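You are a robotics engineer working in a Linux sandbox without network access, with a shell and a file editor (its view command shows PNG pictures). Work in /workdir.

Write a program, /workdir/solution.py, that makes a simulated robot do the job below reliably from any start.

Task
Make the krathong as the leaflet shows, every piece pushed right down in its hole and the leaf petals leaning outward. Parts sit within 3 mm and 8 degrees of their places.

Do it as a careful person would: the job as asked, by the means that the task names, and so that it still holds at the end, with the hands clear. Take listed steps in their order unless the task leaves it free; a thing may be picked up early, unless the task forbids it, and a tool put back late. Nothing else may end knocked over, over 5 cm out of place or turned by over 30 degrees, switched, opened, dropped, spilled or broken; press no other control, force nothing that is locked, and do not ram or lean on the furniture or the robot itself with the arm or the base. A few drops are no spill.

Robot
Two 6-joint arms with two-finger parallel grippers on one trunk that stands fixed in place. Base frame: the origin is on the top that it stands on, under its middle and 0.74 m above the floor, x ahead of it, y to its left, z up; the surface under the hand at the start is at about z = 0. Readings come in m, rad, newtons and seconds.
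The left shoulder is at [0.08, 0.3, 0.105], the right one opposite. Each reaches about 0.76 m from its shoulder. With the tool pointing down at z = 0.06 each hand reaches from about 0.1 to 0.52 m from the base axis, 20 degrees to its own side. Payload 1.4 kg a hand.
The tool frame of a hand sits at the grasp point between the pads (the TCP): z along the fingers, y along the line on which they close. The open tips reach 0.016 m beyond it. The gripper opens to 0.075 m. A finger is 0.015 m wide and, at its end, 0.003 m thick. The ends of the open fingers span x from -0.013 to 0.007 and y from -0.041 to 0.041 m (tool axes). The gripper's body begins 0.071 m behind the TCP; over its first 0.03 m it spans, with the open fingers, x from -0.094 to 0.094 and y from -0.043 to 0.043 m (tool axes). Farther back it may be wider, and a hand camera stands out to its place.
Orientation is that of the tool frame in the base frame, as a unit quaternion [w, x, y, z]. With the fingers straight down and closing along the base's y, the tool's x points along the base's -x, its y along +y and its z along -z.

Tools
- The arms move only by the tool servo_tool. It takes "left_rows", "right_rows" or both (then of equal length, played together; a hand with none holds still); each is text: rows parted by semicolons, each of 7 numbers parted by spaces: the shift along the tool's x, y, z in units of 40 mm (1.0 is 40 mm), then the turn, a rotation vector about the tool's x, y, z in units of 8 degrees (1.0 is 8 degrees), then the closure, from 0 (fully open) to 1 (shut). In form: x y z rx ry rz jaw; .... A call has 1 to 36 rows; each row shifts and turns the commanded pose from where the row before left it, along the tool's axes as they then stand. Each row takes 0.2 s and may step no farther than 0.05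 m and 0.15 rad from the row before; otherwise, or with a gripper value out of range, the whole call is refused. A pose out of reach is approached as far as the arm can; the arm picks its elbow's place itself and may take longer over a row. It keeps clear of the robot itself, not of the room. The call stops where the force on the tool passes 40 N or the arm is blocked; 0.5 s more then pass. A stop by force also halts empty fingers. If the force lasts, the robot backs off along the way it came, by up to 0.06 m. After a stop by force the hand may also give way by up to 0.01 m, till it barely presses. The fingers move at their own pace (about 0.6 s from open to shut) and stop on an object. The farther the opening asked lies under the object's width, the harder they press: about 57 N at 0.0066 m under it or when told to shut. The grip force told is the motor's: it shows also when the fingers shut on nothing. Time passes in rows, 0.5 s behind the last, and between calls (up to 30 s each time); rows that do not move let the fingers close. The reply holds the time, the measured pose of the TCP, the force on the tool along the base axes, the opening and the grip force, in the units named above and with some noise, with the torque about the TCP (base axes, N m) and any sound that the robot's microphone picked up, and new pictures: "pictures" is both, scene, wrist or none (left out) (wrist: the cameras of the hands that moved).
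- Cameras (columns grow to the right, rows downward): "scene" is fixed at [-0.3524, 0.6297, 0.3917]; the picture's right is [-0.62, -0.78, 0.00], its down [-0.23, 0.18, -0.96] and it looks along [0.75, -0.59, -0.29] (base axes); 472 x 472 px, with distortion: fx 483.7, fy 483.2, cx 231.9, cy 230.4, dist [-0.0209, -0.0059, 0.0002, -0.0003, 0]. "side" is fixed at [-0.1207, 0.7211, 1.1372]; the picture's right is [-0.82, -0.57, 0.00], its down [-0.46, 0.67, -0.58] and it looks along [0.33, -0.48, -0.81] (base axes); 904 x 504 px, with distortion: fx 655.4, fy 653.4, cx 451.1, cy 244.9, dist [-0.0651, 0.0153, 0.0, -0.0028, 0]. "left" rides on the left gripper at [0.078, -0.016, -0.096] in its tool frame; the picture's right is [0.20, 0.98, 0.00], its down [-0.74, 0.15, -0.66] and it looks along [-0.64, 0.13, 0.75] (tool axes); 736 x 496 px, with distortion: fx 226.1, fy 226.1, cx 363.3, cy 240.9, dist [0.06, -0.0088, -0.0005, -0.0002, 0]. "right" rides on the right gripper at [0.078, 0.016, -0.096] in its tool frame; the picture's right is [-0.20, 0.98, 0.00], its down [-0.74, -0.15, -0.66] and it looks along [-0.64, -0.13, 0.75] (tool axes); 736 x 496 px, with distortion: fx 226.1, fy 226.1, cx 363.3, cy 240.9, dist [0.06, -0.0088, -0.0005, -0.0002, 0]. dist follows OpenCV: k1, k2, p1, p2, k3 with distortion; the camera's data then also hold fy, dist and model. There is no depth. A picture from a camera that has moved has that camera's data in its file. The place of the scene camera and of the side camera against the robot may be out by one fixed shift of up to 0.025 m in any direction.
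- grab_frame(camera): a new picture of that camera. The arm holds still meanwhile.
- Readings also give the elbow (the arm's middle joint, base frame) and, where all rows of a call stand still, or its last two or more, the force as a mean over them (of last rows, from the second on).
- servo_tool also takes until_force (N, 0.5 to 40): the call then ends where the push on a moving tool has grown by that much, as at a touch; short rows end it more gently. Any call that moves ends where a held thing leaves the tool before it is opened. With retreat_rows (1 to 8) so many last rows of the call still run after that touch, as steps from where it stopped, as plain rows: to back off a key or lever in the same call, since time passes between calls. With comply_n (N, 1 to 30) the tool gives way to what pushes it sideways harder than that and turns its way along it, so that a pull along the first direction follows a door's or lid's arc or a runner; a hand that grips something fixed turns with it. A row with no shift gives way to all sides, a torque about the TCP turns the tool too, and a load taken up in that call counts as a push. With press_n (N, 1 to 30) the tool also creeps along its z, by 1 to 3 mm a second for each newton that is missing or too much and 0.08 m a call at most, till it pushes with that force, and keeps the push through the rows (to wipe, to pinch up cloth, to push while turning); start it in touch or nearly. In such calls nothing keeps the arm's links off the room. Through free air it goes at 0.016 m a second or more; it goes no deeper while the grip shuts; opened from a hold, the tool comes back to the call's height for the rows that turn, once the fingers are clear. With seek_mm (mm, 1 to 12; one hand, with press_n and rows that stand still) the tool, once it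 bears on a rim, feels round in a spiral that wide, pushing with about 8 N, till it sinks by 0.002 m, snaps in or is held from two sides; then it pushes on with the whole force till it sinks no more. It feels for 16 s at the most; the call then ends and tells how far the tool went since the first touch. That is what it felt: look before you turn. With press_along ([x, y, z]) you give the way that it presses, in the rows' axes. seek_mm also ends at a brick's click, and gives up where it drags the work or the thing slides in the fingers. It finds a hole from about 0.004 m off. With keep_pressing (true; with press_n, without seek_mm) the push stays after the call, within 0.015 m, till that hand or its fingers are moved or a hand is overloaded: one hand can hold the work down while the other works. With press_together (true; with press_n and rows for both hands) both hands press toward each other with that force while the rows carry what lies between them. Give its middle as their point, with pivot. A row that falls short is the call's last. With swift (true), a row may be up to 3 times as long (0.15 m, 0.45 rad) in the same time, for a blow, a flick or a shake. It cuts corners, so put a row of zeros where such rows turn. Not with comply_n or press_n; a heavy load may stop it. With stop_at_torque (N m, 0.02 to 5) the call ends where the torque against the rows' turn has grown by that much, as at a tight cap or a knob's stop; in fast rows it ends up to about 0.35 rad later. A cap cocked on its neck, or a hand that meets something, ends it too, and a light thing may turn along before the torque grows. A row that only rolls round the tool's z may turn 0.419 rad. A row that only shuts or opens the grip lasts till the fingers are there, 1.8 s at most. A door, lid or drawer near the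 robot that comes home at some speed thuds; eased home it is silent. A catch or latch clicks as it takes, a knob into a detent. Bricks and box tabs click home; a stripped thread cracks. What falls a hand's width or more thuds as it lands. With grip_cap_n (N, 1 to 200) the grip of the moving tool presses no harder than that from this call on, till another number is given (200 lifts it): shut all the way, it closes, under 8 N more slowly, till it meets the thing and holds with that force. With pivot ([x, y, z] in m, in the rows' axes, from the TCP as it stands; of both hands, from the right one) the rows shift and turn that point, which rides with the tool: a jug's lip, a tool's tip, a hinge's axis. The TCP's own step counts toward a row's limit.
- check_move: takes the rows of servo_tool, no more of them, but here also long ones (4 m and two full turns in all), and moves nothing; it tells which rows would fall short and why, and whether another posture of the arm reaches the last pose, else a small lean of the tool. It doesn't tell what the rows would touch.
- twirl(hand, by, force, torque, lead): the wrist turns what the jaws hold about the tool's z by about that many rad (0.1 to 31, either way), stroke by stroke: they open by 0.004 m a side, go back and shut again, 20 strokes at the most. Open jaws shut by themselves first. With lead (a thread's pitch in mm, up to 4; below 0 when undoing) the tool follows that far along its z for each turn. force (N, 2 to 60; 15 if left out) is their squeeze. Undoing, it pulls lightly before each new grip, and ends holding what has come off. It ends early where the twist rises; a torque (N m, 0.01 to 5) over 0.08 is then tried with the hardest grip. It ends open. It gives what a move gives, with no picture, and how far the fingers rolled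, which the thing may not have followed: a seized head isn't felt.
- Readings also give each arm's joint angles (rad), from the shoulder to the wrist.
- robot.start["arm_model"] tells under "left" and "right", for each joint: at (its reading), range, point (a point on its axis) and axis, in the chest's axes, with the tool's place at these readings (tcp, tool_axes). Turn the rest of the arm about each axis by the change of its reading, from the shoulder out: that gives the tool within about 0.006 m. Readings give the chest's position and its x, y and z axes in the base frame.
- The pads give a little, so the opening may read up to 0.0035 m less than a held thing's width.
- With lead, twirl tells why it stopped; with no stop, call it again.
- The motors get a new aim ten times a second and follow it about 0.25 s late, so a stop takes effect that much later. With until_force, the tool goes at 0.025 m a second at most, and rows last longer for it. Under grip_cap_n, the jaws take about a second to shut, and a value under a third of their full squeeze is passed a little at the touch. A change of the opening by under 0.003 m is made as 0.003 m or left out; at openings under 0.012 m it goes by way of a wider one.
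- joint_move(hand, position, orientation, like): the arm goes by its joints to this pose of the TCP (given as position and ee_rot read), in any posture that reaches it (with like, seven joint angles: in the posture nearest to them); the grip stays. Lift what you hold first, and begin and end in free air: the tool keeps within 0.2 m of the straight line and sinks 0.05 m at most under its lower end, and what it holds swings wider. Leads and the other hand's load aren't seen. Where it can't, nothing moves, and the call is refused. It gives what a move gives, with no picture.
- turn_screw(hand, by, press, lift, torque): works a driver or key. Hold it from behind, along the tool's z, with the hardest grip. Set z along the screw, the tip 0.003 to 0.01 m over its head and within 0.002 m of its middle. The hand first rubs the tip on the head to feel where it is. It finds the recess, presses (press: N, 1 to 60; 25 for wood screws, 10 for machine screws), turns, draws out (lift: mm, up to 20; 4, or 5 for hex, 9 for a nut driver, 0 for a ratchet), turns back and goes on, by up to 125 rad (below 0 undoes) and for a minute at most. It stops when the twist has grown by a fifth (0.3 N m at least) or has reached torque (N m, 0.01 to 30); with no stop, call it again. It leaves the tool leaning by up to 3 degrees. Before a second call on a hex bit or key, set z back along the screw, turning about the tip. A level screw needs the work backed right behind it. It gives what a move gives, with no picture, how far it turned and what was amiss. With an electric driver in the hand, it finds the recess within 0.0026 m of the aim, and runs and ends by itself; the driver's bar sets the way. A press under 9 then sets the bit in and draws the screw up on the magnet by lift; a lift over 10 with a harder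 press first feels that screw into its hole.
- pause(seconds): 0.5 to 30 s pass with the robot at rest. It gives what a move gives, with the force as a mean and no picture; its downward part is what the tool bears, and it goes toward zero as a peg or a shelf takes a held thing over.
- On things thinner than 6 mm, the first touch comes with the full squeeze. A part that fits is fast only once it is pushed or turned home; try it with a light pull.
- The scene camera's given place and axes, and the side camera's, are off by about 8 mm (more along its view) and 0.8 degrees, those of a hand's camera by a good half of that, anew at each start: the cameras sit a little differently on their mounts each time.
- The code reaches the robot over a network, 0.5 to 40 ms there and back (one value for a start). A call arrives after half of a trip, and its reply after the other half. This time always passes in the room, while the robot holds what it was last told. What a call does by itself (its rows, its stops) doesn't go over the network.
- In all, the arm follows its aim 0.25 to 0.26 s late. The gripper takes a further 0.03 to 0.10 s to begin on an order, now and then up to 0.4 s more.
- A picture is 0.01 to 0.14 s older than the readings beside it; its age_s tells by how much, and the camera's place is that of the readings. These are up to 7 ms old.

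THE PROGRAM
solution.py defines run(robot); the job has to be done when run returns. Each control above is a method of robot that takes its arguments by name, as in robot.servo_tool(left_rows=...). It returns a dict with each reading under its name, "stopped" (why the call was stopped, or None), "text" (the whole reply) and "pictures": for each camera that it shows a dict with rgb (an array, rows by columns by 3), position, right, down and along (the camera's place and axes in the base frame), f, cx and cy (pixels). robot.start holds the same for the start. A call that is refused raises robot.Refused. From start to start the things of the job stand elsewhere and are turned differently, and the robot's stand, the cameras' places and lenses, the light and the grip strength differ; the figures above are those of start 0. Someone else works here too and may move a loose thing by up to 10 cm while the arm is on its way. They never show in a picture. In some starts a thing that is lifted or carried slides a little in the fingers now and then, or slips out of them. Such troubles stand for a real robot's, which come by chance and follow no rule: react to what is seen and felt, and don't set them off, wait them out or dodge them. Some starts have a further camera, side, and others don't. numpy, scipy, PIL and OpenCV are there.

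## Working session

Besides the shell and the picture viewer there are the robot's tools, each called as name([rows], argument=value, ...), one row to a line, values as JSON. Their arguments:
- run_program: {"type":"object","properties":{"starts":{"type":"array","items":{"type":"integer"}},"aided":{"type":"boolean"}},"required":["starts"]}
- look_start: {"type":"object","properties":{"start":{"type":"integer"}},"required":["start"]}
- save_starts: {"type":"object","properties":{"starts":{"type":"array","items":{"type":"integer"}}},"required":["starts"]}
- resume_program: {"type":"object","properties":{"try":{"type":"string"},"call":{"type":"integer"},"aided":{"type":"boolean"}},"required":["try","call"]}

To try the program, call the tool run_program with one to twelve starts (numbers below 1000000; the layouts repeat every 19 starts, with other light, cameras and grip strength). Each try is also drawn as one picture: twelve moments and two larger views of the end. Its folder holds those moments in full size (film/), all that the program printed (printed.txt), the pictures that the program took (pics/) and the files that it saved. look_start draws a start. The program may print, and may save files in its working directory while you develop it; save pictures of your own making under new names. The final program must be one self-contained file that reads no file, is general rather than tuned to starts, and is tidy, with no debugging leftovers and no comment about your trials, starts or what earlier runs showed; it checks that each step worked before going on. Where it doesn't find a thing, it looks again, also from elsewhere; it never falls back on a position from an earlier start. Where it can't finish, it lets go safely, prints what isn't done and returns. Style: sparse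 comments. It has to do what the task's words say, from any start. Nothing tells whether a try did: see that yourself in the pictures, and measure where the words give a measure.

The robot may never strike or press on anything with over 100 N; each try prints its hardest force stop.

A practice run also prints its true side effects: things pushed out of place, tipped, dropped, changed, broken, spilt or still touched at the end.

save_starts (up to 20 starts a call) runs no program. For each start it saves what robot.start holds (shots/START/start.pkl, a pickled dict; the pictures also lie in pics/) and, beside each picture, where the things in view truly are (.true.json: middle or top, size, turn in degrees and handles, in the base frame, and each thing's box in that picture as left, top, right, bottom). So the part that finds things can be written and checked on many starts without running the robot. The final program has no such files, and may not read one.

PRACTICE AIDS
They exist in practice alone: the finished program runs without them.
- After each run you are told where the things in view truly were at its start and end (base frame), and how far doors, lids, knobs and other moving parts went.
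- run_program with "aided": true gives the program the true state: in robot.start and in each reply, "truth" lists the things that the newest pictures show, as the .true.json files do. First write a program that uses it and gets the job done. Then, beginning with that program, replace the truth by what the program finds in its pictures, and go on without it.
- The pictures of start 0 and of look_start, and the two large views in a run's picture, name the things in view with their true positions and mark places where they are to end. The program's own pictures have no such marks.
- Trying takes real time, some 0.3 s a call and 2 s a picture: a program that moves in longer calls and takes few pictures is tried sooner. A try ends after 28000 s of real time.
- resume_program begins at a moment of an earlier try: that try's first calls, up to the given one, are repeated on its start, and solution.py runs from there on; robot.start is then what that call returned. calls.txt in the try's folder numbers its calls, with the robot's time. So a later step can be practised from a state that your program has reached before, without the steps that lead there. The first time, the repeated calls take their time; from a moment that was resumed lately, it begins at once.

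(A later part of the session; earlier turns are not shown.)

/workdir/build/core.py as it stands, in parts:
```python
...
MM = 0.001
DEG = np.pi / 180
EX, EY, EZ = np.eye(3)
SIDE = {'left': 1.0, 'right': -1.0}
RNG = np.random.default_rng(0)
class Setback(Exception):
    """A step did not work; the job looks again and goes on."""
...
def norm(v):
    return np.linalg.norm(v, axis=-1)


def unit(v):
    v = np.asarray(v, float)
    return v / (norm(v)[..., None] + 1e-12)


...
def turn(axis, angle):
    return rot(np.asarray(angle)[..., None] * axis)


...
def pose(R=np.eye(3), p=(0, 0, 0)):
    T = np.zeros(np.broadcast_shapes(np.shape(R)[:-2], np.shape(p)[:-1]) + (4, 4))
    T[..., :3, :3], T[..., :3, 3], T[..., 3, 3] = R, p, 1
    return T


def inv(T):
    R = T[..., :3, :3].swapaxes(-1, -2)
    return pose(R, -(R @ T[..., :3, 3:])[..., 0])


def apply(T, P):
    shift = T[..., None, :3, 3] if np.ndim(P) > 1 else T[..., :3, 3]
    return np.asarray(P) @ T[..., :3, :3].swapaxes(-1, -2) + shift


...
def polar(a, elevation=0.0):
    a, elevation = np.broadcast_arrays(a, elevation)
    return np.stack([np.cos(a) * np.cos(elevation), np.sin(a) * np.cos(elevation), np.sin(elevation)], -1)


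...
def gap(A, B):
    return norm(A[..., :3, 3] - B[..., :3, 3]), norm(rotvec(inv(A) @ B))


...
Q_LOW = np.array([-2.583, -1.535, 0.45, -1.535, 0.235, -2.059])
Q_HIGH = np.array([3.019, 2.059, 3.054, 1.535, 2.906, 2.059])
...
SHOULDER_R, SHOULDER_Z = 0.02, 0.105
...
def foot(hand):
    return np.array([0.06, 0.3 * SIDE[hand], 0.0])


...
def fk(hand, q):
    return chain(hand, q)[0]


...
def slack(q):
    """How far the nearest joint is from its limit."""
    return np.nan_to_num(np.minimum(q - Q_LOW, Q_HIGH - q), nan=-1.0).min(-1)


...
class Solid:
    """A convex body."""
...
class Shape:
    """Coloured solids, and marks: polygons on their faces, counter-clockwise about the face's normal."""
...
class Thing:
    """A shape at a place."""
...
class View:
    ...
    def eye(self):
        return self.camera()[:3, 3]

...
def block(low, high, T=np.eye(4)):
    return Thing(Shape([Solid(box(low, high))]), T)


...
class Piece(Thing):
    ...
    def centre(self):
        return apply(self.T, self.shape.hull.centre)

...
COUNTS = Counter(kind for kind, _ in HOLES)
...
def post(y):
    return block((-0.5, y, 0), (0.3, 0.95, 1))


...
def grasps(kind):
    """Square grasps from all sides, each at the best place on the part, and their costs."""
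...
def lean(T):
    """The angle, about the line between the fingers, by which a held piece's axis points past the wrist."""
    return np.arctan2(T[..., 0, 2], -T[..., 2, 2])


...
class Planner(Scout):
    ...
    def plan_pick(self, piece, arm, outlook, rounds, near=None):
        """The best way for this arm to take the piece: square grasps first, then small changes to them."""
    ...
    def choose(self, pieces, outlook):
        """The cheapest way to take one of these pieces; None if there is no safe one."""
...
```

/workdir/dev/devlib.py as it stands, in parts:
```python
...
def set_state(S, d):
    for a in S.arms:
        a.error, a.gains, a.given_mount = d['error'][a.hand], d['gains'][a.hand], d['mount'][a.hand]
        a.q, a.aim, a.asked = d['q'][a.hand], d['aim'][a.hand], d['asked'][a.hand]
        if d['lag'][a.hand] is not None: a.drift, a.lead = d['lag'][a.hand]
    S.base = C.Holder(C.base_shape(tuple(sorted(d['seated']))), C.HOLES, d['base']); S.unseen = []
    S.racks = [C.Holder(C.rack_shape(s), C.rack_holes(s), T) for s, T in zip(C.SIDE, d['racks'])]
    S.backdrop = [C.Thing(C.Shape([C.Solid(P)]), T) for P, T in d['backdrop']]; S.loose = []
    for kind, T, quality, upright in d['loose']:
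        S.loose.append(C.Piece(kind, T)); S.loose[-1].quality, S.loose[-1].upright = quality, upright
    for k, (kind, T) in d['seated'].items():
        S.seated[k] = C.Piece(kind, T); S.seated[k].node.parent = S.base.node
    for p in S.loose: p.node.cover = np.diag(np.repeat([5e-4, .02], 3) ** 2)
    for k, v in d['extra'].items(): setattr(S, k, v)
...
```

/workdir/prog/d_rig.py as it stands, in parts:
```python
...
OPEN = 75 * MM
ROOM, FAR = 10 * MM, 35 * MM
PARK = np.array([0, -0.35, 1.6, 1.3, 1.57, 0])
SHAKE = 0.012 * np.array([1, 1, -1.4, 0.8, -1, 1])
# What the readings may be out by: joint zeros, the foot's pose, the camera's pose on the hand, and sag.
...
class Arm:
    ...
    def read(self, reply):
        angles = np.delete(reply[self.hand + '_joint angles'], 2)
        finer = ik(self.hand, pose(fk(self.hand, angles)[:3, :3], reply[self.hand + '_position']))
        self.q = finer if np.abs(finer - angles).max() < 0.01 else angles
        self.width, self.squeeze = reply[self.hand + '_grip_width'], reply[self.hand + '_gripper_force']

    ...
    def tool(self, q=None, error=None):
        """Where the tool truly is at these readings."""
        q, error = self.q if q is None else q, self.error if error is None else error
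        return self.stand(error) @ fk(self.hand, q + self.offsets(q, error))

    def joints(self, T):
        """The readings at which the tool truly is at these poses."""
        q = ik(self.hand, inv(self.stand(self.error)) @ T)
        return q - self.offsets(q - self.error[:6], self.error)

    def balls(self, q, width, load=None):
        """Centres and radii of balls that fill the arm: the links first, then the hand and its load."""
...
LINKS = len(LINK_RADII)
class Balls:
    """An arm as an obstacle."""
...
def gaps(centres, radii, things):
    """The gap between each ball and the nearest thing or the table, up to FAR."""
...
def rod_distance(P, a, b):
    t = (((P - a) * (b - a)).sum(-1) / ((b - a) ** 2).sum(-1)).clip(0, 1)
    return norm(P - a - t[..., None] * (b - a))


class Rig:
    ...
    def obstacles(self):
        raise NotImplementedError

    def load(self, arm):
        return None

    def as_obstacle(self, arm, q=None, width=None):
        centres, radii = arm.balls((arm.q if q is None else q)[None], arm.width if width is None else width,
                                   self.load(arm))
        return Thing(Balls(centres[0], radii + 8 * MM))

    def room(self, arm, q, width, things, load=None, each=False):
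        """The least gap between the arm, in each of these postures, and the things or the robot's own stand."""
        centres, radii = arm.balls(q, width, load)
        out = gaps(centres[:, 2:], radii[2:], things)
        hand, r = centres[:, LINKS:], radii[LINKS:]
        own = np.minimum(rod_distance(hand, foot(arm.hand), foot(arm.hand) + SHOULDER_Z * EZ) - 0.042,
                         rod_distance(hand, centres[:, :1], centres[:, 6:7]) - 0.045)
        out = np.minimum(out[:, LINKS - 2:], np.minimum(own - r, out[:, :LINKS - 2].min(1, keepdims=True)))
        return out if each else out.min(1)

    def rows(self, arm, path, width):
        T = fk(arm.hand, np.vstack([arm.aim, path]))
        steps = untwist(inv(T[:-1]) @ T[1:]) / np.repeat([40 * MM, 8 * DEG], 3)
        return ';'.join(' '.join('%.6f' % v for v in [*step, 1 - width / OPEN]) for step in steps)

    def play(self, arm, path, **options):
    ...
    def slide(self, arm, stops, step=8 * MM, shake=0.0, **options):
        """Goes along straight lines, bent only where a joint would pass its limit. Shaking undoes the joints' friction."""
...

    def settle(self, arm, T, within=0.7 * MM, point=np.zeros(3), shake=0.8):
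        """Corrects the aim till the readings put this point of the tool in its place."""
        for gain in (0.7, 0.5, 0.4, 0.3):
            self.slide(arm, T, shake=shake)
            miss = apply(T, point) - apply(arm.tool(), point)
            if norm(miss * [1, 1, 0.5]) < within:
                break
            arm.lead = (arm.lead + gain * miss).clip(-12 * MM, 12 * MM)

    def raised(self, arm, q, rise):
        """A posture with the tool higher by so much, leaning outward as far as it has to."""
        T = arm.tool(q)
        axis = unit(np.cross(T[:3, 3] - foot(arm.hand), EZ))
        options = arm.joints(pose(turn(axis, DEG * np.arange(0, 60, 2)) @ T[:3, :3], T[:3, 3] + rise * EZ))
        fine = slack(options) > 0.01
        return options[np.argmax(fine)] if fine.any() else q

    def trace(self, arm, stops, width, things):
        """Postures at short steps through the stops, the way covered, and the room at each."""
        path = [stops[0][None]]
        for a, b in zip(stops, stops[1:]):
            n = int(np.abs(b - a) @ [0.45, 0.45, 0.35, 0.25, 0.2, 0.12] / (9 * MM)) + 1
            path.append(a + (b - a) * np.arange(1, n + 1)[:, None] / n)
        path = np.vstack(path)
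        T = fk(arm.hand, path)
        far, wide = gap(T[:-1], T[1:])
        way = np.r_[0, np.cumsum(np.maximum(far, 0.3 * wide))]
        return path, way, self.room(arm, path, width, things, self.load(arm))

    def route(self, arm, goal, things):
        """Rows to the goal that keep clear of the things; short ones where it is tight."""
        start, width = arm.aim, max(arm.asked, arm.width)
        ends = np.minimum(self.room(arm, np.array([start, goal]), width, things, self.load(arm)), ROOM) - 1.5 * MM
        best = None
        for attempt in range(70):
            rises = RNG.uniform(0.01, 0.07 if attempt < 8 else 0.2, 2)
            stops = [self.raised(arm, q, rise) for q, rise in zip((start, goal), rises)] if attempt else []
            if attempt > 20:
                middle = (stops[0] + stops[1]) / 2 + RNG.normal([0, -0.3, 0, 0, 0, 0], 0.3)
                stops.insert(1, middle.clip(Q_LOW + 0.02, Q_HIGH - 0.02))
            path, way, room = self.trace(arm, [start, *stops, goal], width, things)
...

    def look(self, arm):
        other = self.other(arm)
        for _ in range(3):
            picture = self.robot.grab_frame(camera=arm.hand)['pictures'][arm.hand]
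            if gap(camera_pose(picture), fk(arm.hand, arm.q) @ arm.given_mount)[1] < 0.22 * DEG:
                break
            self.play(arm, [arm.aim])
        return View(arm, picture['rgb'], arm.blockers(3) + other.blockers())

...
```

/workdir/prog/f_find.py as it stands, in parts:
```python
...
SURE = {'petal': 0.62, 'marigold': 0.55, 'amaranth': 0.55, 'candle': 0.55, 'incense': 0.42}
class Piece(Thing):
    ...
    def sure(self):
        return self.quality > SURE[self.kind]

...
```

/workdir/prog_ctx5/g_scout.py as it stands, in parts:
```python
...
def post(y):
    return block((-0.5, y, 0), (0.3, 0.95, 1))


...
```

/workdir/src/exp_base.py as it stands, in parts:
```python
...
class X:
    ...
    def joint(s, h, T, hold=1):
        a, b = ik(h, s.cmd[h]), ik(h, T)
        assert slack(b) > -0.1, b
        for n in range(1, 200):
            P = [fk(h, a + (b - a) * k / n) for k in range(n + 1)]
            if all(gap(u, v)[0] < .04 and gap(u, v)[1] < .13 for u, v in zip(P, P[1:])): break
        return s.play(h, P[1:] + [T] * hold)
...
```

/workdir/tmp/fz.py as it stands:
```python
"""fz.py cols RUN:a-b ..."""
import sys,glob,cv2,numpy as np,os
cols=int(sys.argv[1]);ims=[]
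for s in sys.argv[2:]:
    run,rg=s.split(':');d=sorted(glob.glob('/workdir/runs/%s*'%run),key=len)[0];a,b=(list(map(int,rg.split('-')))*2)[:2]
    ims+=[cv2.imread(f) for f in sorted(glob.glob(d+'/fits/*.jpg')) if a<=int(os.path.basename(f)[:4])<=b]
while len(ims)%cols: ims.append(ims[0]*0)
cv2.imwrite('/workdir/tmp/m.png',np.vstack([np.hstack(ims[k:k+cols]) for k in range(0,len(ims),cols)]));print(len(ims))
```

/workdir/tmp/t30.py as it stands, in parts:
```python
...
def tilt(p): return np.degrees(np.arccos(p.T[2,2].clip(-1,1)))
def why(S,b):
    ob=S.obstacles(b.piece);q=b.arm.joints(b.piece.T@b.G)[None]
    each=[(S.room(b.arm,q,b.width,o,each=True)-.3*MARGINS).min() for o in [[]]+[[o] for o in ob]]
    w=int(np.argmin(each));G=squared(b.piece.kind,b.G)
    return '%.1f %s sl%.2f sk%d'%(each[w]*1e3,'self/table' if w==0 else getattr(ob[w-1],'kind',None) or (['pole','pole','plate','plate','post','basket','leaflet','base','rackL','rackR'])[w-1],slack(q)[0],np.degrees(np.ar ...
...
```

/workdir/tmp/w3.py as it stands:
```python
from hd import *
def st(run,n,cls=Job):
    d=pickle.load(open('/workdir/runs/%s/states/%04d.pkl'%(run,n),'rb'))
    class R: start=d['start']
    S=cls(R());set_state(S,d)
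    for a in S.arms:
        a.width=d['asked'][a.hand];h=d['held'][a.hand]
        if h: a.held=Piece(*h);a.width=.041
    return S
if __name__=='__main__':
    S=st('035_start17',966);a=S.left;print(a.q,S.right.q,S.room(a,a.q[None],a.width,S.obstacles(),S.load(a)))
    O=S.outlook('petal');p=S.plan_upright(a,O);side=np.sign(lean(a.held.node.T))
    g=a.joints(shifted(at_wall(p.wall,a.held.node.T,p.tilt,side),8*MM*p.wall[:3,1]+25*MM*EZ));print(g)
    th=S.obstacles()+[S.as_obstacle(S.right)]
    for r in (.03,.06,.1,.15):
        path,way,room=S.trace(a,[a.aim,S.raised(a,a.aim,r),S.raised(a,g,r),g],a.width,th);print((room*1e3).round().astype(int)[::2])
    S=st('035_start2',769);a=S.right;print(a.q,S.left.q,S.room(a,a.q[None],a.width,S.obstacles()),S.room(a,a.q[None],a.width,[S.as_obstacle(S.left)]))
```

View /workdir/tmp/m.png

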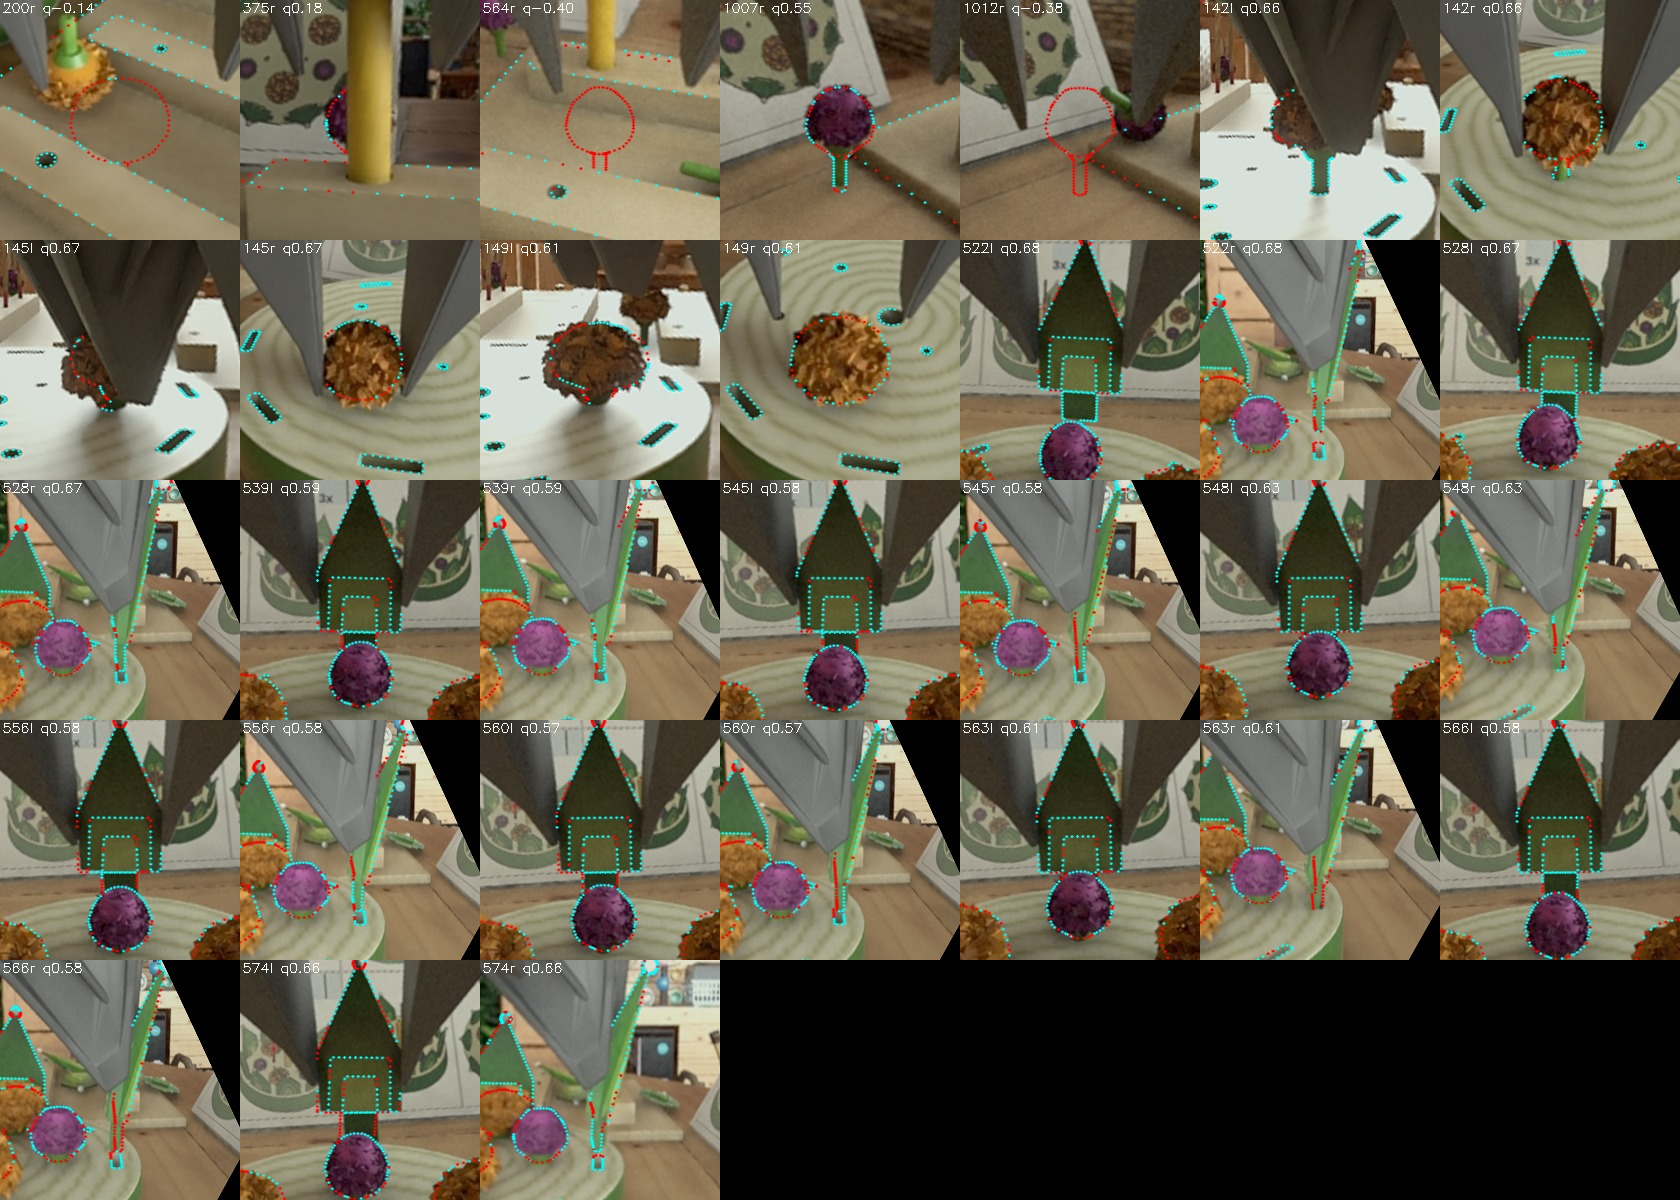

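```bash
cd /workdir; awk '$1>=136 && $1<=150' runs/035_start4/log.txt | cut -c1-140; awk '$1>=751 && $1<=897' runs/035_start17/log.txt | grep -v '^ ' | cut -c1-140 | head -32; python3 tmp/fz.py 8 035_start17:754-850
```

```text
136   fix mar q0.71 moved [-0.0 -0.0 0.0|0.1 -0.0 -0.1] dr 0.2 0.4 hole 19.2|2.9 tip [-0.5  0.5  2.7] s0.13 w30.7 f3.2 l-15
139   fix mar q0.70 moved [-0.1 -0.0 0.0|0.1 -0.3 -0.5] dr 0.2 0.4 hole 21.1|0.2 tip [0.1 0.4 4.7] s0.13 w30.7 f2.7 l-15
142   fix mar q0.66 moved [-0.1 -0.1 0.1|1.5 1.8 -0.8] dr 0.1 0.4 hole 13.5|2.6 tip [-1.2  0.4 -2.9] s0.27 w30.7 f2.8 l-17
145   fix mar q0.67 moved [-0.1 3.2 3.3|-2.2 -0.5 -0.3] dr 0.1 0.1 hole 4.7|2.4 tip [ -1.3   2.2 -13. ] s1.71 w30.7 f3.0 l-15
149   fix mar q0.61 moved [-0.5 2.0 0.8|-2.2 1.7 -0.2] dr 0.1 0.5 hole 2.3|2.8 tip [ -1.6   0.7 -15.5] s1.61
150 == pick marigold [ 0.26 -0.08  0.05] tilt 2 by right  lean -13 risk 0.2 cost 0.5 (399 s)
751 == set petal in 10 by left (1828 s)
759   fix pet q0.72 moved [0.1 -1.6 3.0|-1.8 -1.1 -4.4] dr 0.9 hole 32.6|4.7 tip [-3.  -1.3 16. ] s0.31 w39.6 f2.9 l45
762   fix pet q0.82 moved [-0.1 -0.3 -1.4|0.0 -0.1 0.2] dr 0.5 1.9 hole 30.5|4.7 tip [-3.  -1.5 14. ] s0.15 w39.6 f3.7 l45
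768   fix pet q0.87 moved [-0.0 0.0 0.1|0.0 0.1 -0.0] dr 0.5 0.2 hole 20.4|0.6 tip [1.3 1.1 3.9] s0.13 w39.6 f3.3 l45
771   fix pet q0.83 moved [-0.0 0.2 -0.0|0.9 -0.2 -1.0] dr 0.7 0.1 hole 15.9|0.5 tip [-1.3 -2.2 -0.7] s0.10 w39.6 f3.4 l46
774   fix pet q0.79 moved [-0.0 -0.0 0.0|-0.1 0.0 0.1] dr 0.7 0.0 hole 23.8|0.8 tip [-1.6 -2.8  7.1] s0.12 w39.6 f3.3 l46
785   fix pet q0.80 moved [-0.1 0.0 0.0|-0.0 0.0 -0.1] dr 0.1 0.1 hole 23.6|0.5 tip [-0.1 -0.9  7.2] s0.12 w39.6 f3.3 l46
793   fix pet q0.64 moved [0.1 -0.3 0.1|0.6 0.2 0.6] dr 1.0 0.2 hole 16.2|1.3 tip [ 0.  -3.  -0.4] s0.13 w39.6 f3.6 l47
798   fix pet q0.77 moved [-0.0 -0.1 0.0|-0.2 0.1 0.3] dr 1.2 0.3 hole 24.6|2.0 tip [-0.8 -3.2  8. ] s0.13 w39.6 f3.9 l46
803   fix pet q0.70 moved [0.1 -0.1 0.0|-0.1 -0.0 0.2] dr 0.4 1.6 hole 24.9|2.1 tip [-0.6 -3.3  8.3] s0.12 w39.6 f3.6 l46
814   fix pet q0.73 moved [0.0 0.0 0.0|-0.0 -0.1 -0.1] dr 0.3 0.7 hole 20.7|0.7 tip [0.1 0.1 4.3] s0.12 w39.6 f3.5 l46
817   fix pet q0.76 moved [0.0 0.1 0.0|0.1 -0.2 -0.3] dr 0.3 1.5 hole 16.4|1.2 tip [-1.1 -3.1 -0.3] s0.12 w39.6 f4.0 l46
820   fix pet q0.76 moved [0.0 0.2 -0.0|-0.1 -0.1 -0.1] dr 1.6 0.4 hole 23.0|1.2 tip [-1.  -1.8  6.5] s0.11 w39.6 f3.4 l46
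826   fix pet q0.75 moved [-0.0 -0.0 0.0|-0.0 -0.0 -0.1] dr 1.1 0.2 hole 22.1|0.5 tip [ 1.  -0.4  5.7] s0.10 w39.6 f3.8 l46
829   fix pet q0.78 moved [0.2 -1.0 0.5|0.3 0.4 1.4] dr 0.9 0.1 hole 17.3|2.1 tip [-0.7 -4.6  0.3] s0.12 w39.6 f3.0 l47
832   fix pet q0.73 moved [-0.0 0.2 -0.0|-0.0 0.0 0.1] dr 1.0 0.4 hole 23.8|2.2 tip [-1.1 -3.4  7.2] s0.12 w39.6 f3.5 l47
840   fix pet q0.74 moved [-0.2 0.0 0.0|-0.0 0.2 0.1] dr 0.2 1.1 hole 24.0|2.3 tip [-1.7 -3.4  7.3] s0.09 w39.6 f3.7 l47
846   fix pet q0.76 moved [-0.0 0.0 0.0|0.0 -0.0 0.0] dr 0.9 0.2 hole 22.2|0.4 tip [-0.7  0.4  5.8] s0.09 w39.6 f3.3 l47
859   fix pet q0.80 moved [-0.2 4.0 -0.9|6.8 0.6 2.3] dr 1.5 0.3 hole 17.5|6.3 tip [-2.5  1.3  1.1] s0.20 w39.6 f3.9 l53
867   fix pet q0.73 moved [0.1 0.4 -0.2|0.5 -0.2 -0.3] dr 0.8 1.0 hole 26.2|7.1 tip [-4.6  2.   9.5] s0.13 w39.6 f3.4 l54
878   fix pet q0.72 moved [0.1 0.2 -0.0|0.2 0.0 0.4] dr 0.4 0.3 hole 21.9|0.8 tip [-1.1  0.9  5.4] s0.12 w39.6 f3.4 l54
885   fix pet q0.73 moved [0.0 0.1 0.1|1.0 0.2 0.1] dr 0.4 0.7 hole 11.6|1.0 tip [-0.6 -0.8 -4.9] s0.13 w39.6 f3.5 l55
893   fix pet q0.59 moved [-0.0 0.2 0.1|0.7 0.1 -0.1] dr 1.0 0.4 hole 1.2|0.6 tip [ -0.9  -0.8 -16. ] s0.14 w39.6 f3.2 l56
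897   fix pet q0.84 moved [-0.2 -0.1 0.4|-0.0 0.3 0.7] dr 2.1 0.1 hole 0.3|0.7 tip [ -0.3  -0.2 -16.2] s0.42
897 ++ SEATED 10 petal
40
```

```bash
cd /workdir; cp -r prog prog_ctx7
python3 - <<'E'
import re
p='/workdir/prog/d_rig.py';s=open(p).read()
s=s.replace("""PARK = np.array([0, -0.35, 1.6, 1.3, 1.57, 0])
""","""PARK, ALOFT = np.array([[0, -0.35, 1.6, 1.3, 1.57, 0], [0, -0.25, 0.9, 1.3, 1.57, 0]])
# How far the hand may go for a turn of each joint.
LEVERS = np.array([0.45, 0.45, 0.35, 0.25, 0.2, 0.12])
""")
s=s.replace("""        return Thing(Balls(centres[0], radii + 8 * MM))
""","""        return Thing(Balls(centres[0], radii + 14 * MM))
""")
a=s.index("    def room(self");b=s.index("    def rows(self")
s=s[:a]+'''    def room(self, arm, q, width, things, load=None, each=False):
        """The least gap between the arm, in each of these postures, and the things or the robot itself."""
        centres, radii = arm.balls(q, width, load)
        out = gaps(centres[:, 2:], radii[2:], things)
        hand, wrist = centres[:, LINKS:], centres[:, LINKS - 3] - foot(arm.hand)
        own = [rod_distance(hand, foot(side), foot(side) + [0.01, 0, SHOULDER_Z]) - 0.05 for side in SIDE]
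        own = np.min(own + [rod_distance(hand, centres[:, :1], centres[:, 6:7]) - 0.045], 0) - radii[LINKS:]
        # With its wrist over its foot, an arm can't follow the rows.
        ahead = (wrist * polar(-SIDE[arm.hand] * q[:, 0])).sum(1) - 0.05
        out = np.minimum(np.minimum(out[:, LINKS - 2:], own), np.minimum(out[:, :LINKS - 2].min(1), ahead)[:, None])
        return out if each else out.min(1)

'''+s[b:]
a=s.index("    def settle(self");b=s.index("    def look(self")
s=s[:a]+'''    def settle(self, arm, T, within=0.7 * MM, point=np.zeros(3), shake=0.8):
        """Corrects the aim till the readings put this point of the tool in its place."""
        for gain in (0.7, 0.5, 0.4, 0.3):
            self.slide(arm, T, shake=shake)
            miss = apply(T, point) - apply(arm.tool(), point)
            if norm(miss * [1, 1, 0.5]) < within:
                return
            arm.lead = (arm.lead + gain * miss).clip(-8 * MM, 8 * MM)
        if norm(miss * [1, 1, 0.5]) > 6 * MM:
            raise Setback('something is in the way of the %s hand' % arm.hand)

    def raised(self, arm, q, rise):
        """A posture with the tool higher by so much, leaning outward as far as it has to."""
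        T = arm.tool(q)
        axis = unit(np.cross(T[:3, 3] - foot(arm.hand), EZ))
        options = arm.joints(pose(turn(axis, DEG * np.arange(0, 60, 2)) @ T[:3, :3], T[:3, 3] + rise * EZ))
        fine = slack(options) > 0.02
        return options[np.argmax(fine)] if fine.any() else q

    def trace(self, arm, stops, things):
        """Postures at short steps through the stops, and the room at each."""
        path = [stops[0][None]]
        for a, b in zip(stops, stops[1:]):
            n = int(np.abs(b - a) @ LEVERS / (9 * MM)) + 1
            path.append(a + (b - a) * np.arange(1, n + 1)[:, None] / n)
        path = np.vstack(path)
        return path, self.room(arm, path, max(arm.asked, arm.width), things, self.load(arm))

    def stops(self, arm, ends, things, patience):
        """Postures between which the arm keeps clear: over the top if that does, else by trees grown from both ends."""
        least = np.minimum(self.room(arm, ends, max(arm.asked, arm.width), things, self.load(arm)), ROOM) - 1.5 * MM

        def reach(*stops):
            path, room = self.trace(arm, stops, things)
            tight = room < (least + 0.05 * np.abs(path[:, None] - ends) @ LEVERS).min(1).clip(None, ROOM)
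            return not tight.any(), path[max(np.argmax(np.r_[tight, True]) - 1, 0)]

        def nearest(tree, q):
            return min(tree, key=lambda branch: np.abs(branch[-1] - q) @ LEVERS)

        for attempt in range(14):
            rises = RNG.uniform(0.01, 0.07 if attempt < 7 else 0.2, 2)
            stops = [ends[0], *[self.raised(arm, q, rise) for q, rise in zip(ends, rises) if attempt], ends[1]]
            if reach(*stops)[0]:
                return stops
        trees = [[[end]] for end in ends]
        for attempt in range(patience):
            own, far = trees[attempt % 2], trees[1 - attempt % 2]
            aim = own[RNG.integers(len(own))][-1]
            aim = self.raised(arm, aim, RNG.uniform(0, 0.1)) + RNG.normal(0, 0.3 * RNG.random() ** 2, 6) / LEVERS * 0.6
            branch = nearest(own, aim)
            tip = reach(branch[-1], aim.clip(Q_LOW + 0.03, Q_HIGH - 0.03))[1]
            if np.abs(tip - branch[-1]).max() > 0.02:
                own.append(branch + [tip])
                other = nearest(far, tip)
                if reach(tip, other[-1])[0]:
                    found = (own[-1] + other[::-1])[::-1 if attempt % 2 else 1]
                    stops, k = found[:1], 0
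                    while k < len(found) - 1:
                        k = next(n for n in range(len(found) - 1, k, -1) if n == k + 1 or reach(found[k], found[n])[0])
                        stops.append(found[k])
                    return stops
        return None

    def route(self, arm, goal, things, patience=500):
        """Rows to the goal that keep clear of the things and the other arm; short ones where it is tight."""
        things = things + [self.as_obstacle(self.other(arm))]
        stops = self.stops(arm, np.array([arm.aim, goal]), things, patience)
        if stops is None:
            return None
        path, room = self.trace(arm, stops, things)
        T = fk(arm.hand, path)
        far, wide = gap(T[:-1], T[1:])
        way = np.r_[0, np.cumsum(np.maximum(far, 0.3 * wide))]
        pace = np.minimum(1.1 * ndimage.minimum_filter1d(room, 5), 12 * MM + 0.6 * (way[-1] - way)).clip(8 * MM, 38 * MM)
        ticks = np.r_[0, np.cumsum(np.diff(way) / pace[1:])]
        at = np.linspace(0, ticks[-1], int(ticks[-1]) + 2)[1:]
        return np.stack([np.interp(at, ticks, angles) for angles in path.T], -1)

    def travel(self, arm, goal, make_way=False, patience=500):
        """Goes to a posture; the other arm makes way if it may and has to."""
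        if np.isnan(goal).any():
            raise Setback('out of reach')
        other, goal, path = self.other(arm), goal.clip(Q_LOW + 0.01, Q_HIGH - 0.01), None
        arm.drift, arm.lead = np.eye(4), np.zeros(3)
        for aside in [other.q, PARK, ALOFT][:3 if make_way else 1]:
            last = aside is ALOFT or not make_way
            if path is None and (last or self.apart(arm, goal, other, aside) > 6 * ROOM):
                if aside is not other.q:
                    self.travel(other, aside)
                path = self.route(arm, goal, self.obstacles(), patience if last else 80)
        if path is None:
            raise Setback('no clear way for the %s arm' % arm.hand)
        self.play(arm, [*path, goal, goal])

    def apart(self, arm, q, other, other_q):
        (a, ra), (b, rb) = arm.balls(q[None], OPEN), other.balls(other_q[None], OPEN)
        return (cdist(a[0], b[0]) - ra[:, None] - rb).min()

'''+s[b:]
s=s.replace("""    def raised(self""","""    def raised(self""")
open(p,'w').write(s)
p='/workdir/prog/g_scout.py';s=open(p).read()
s=s.replace("return block((-0.5, y, 0), (0.3, 0.95, 1))","return block((-0.5, y, 0), (0.9, 0.95, 1))")
open(p,'w').write(s)
p='/workdir/prog/f_find.py';s=open(p).read()
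s=s.replace("return self.quality > SURE[self.kind]","return bool(self.quality > SURE[self.kind])")
open(p,'w').write(s)
E
cat > tmp/w5.py <<'E'
from w3 import *
import warnings;warnings.simplefilter('ignore')
S=st('035_start17',966);a=S.left;g=np.array([-0.14,-0.06,2.33,0.89,0.9,1.37])
for i in range(4):
    t=time.time();p=S.route(a,g,S.obstacles());print(p is not None and len(p),'%.1fs'%(time.time()-t))
S=st('035_start2',769);a=S.right
for i in range(3):
    t=time.time();p=S.route(a,PARK,S.obstacles());print(p is not None and len(p),'%.1fs'%(time.time()-t))
t=time.time();p=S.route(S.left,ALOFT,S.obstacles());print(p is not None and len(p),'%.1fs'%(time.time()-t))
S=st('035_start4',264);print(S.left.q,S.right.q)
for a in S.arms:
    t=time.time();p=S.route(a,PARK,S.obstacles());print(p is not None and len(p),'%.1fs'%(time.time()-t))
E
./mk.sh; cd tmp; python3 w5.py
```

```text
33 0.3s
29 0.2s
31 0.3s
54 0.2s
40 2.5s
49 0.4s
41 0.3s
14 0.0s
[ 1.49  0.13  2.3  -0.42  2.69  1.59] [ 0.75  0.22  1.71  1.16  1.57 -1.23]
47 2.6s
21 0.0s
```

```bash
cd /workdir; python3 - <<'E'
p='/workdir/prog/d_rig.py';s=open(p).read()
s=s.replace("""                if aside is not other.q:
                    self.travel(other, aside)
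""","""                if aside is not other.q:
                    with contextlib.suppress(Setback):
                        self.travel(other, aside)
""")
open(p,'w').write(s)
p='/workdir/dev/devlib.py';s=open(p).read()
s=s.replace("S.backdrop = [C.Thing(C.Shape([C.Solid(P)]), T) for P, T in d['backdrop']]; S.loose = []","S.backdrop = [C.Thing(C.Shape([C.Solid(P)]), T) for P, T in d['backdrop']]; S.loose = []; S.backdrop[0] = C.post(d['backdrop'][0][0][:, 1].min())")
open(p,'w').write(s)
E
./mk.sh; cat > tmp/w6.py <<'E'
from t30 import *
for n in map(int,sys.argv[1:]):
    S=load(n,Planner,False);line=''
    S.onward=lambda kind,arm,O:np.zeros(len(grasps(kind)[0]))
    todo=list(S.loose)
    for kind in COUNTS:
        while True:
            P=[p for p in S.loose if p.kind==kind]
            if not P: break
            b=S.choose(P,None)
            if b and b.risk<3: S.loose.remove(b.piece);continue
            for p in P:
                bs=[S.plan_pick(p,a,None,12) for a in S.arms];b=min(bs,key=lambda b:b.risk)
                line+='\n    %s %s t%d %s %.1f l%d %s'%(kind[:3],p.centre.round(3),tilt(p),b.arm.hand[0],b.risk,lean(inv(b.G))/DEG,why(S,b))
            for p in P: S.loose.remove(p)
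    print(n,line,flush=True)
E
cd tmp; export OMP_NUM_THREADS=1 OPENBLAS_NUM_THREADS=1; (python3 w6.py 0 1 2 3 4 5 6 7 8 9 > a.txt 2>&1 &  python3 w6.py 10 11 12 13 14 15 16 17 18 > b.txt 2>&1; wait); cat a.txt b.txt
```

```text
0 
    ama [ 0.46 -0.34  0.03] t2 r 2.9 l47 -0.5 rackR sl0.51 sk1
    pet [0.13 0.35 0.  ] t77 l 8.5 l91 0.9 self/table sl0.50 sk36
1 
    pet [0.39 0.29 0.02] t107 l 8.0 l73 -1.1 rackL sl0.83 sk11
    pet [0.47 0.3  0.02] t107 l 4.5 l82 -0.7 rackL sl0.13 sk7
2 
3 
4 
5 
6 
7 
    pet [0.53 0.26 0.01] t83 l 11.6 l-81 -2.0 rackL sl0.12 sk28
    pet [0.4  0.21 0.02] t95 l 8.8 l91 -2.3 rackL sl0.44 sk3
8 
9 
10 
11 
    pet [0.17 0.24 0.01] t79 l 14.2 l-67 -3.9 rackL sl0.48 sk3
12 
13 
    pet [0.3  0.06 0.01] t84 l 22.7 l34 -1.8 rackL sl0.58 sk23
    pet [0.35 0.2  0.01] t77 r 8.7 l36 -2.2 rackL sl0.74 sk2
14 
15 
16 
    pet [0.4  0.34 0.02] t106 l 2.8 l115 -0.5 rackL sl0.38 sk16
17 
    pet [0.33 0.34 0.02] t107 l 8.8 l-118 -2.1 rackL sl0.30 sk5
18 
    pet [0.33 0.35 0.02] t106 l 7.8 l-127 -1.9 rackL sl0.05 sk7
    pet [0.14 0.31 0.  ] t78 l inf l7 -57.1 self/table sl-1.04 sk0
```

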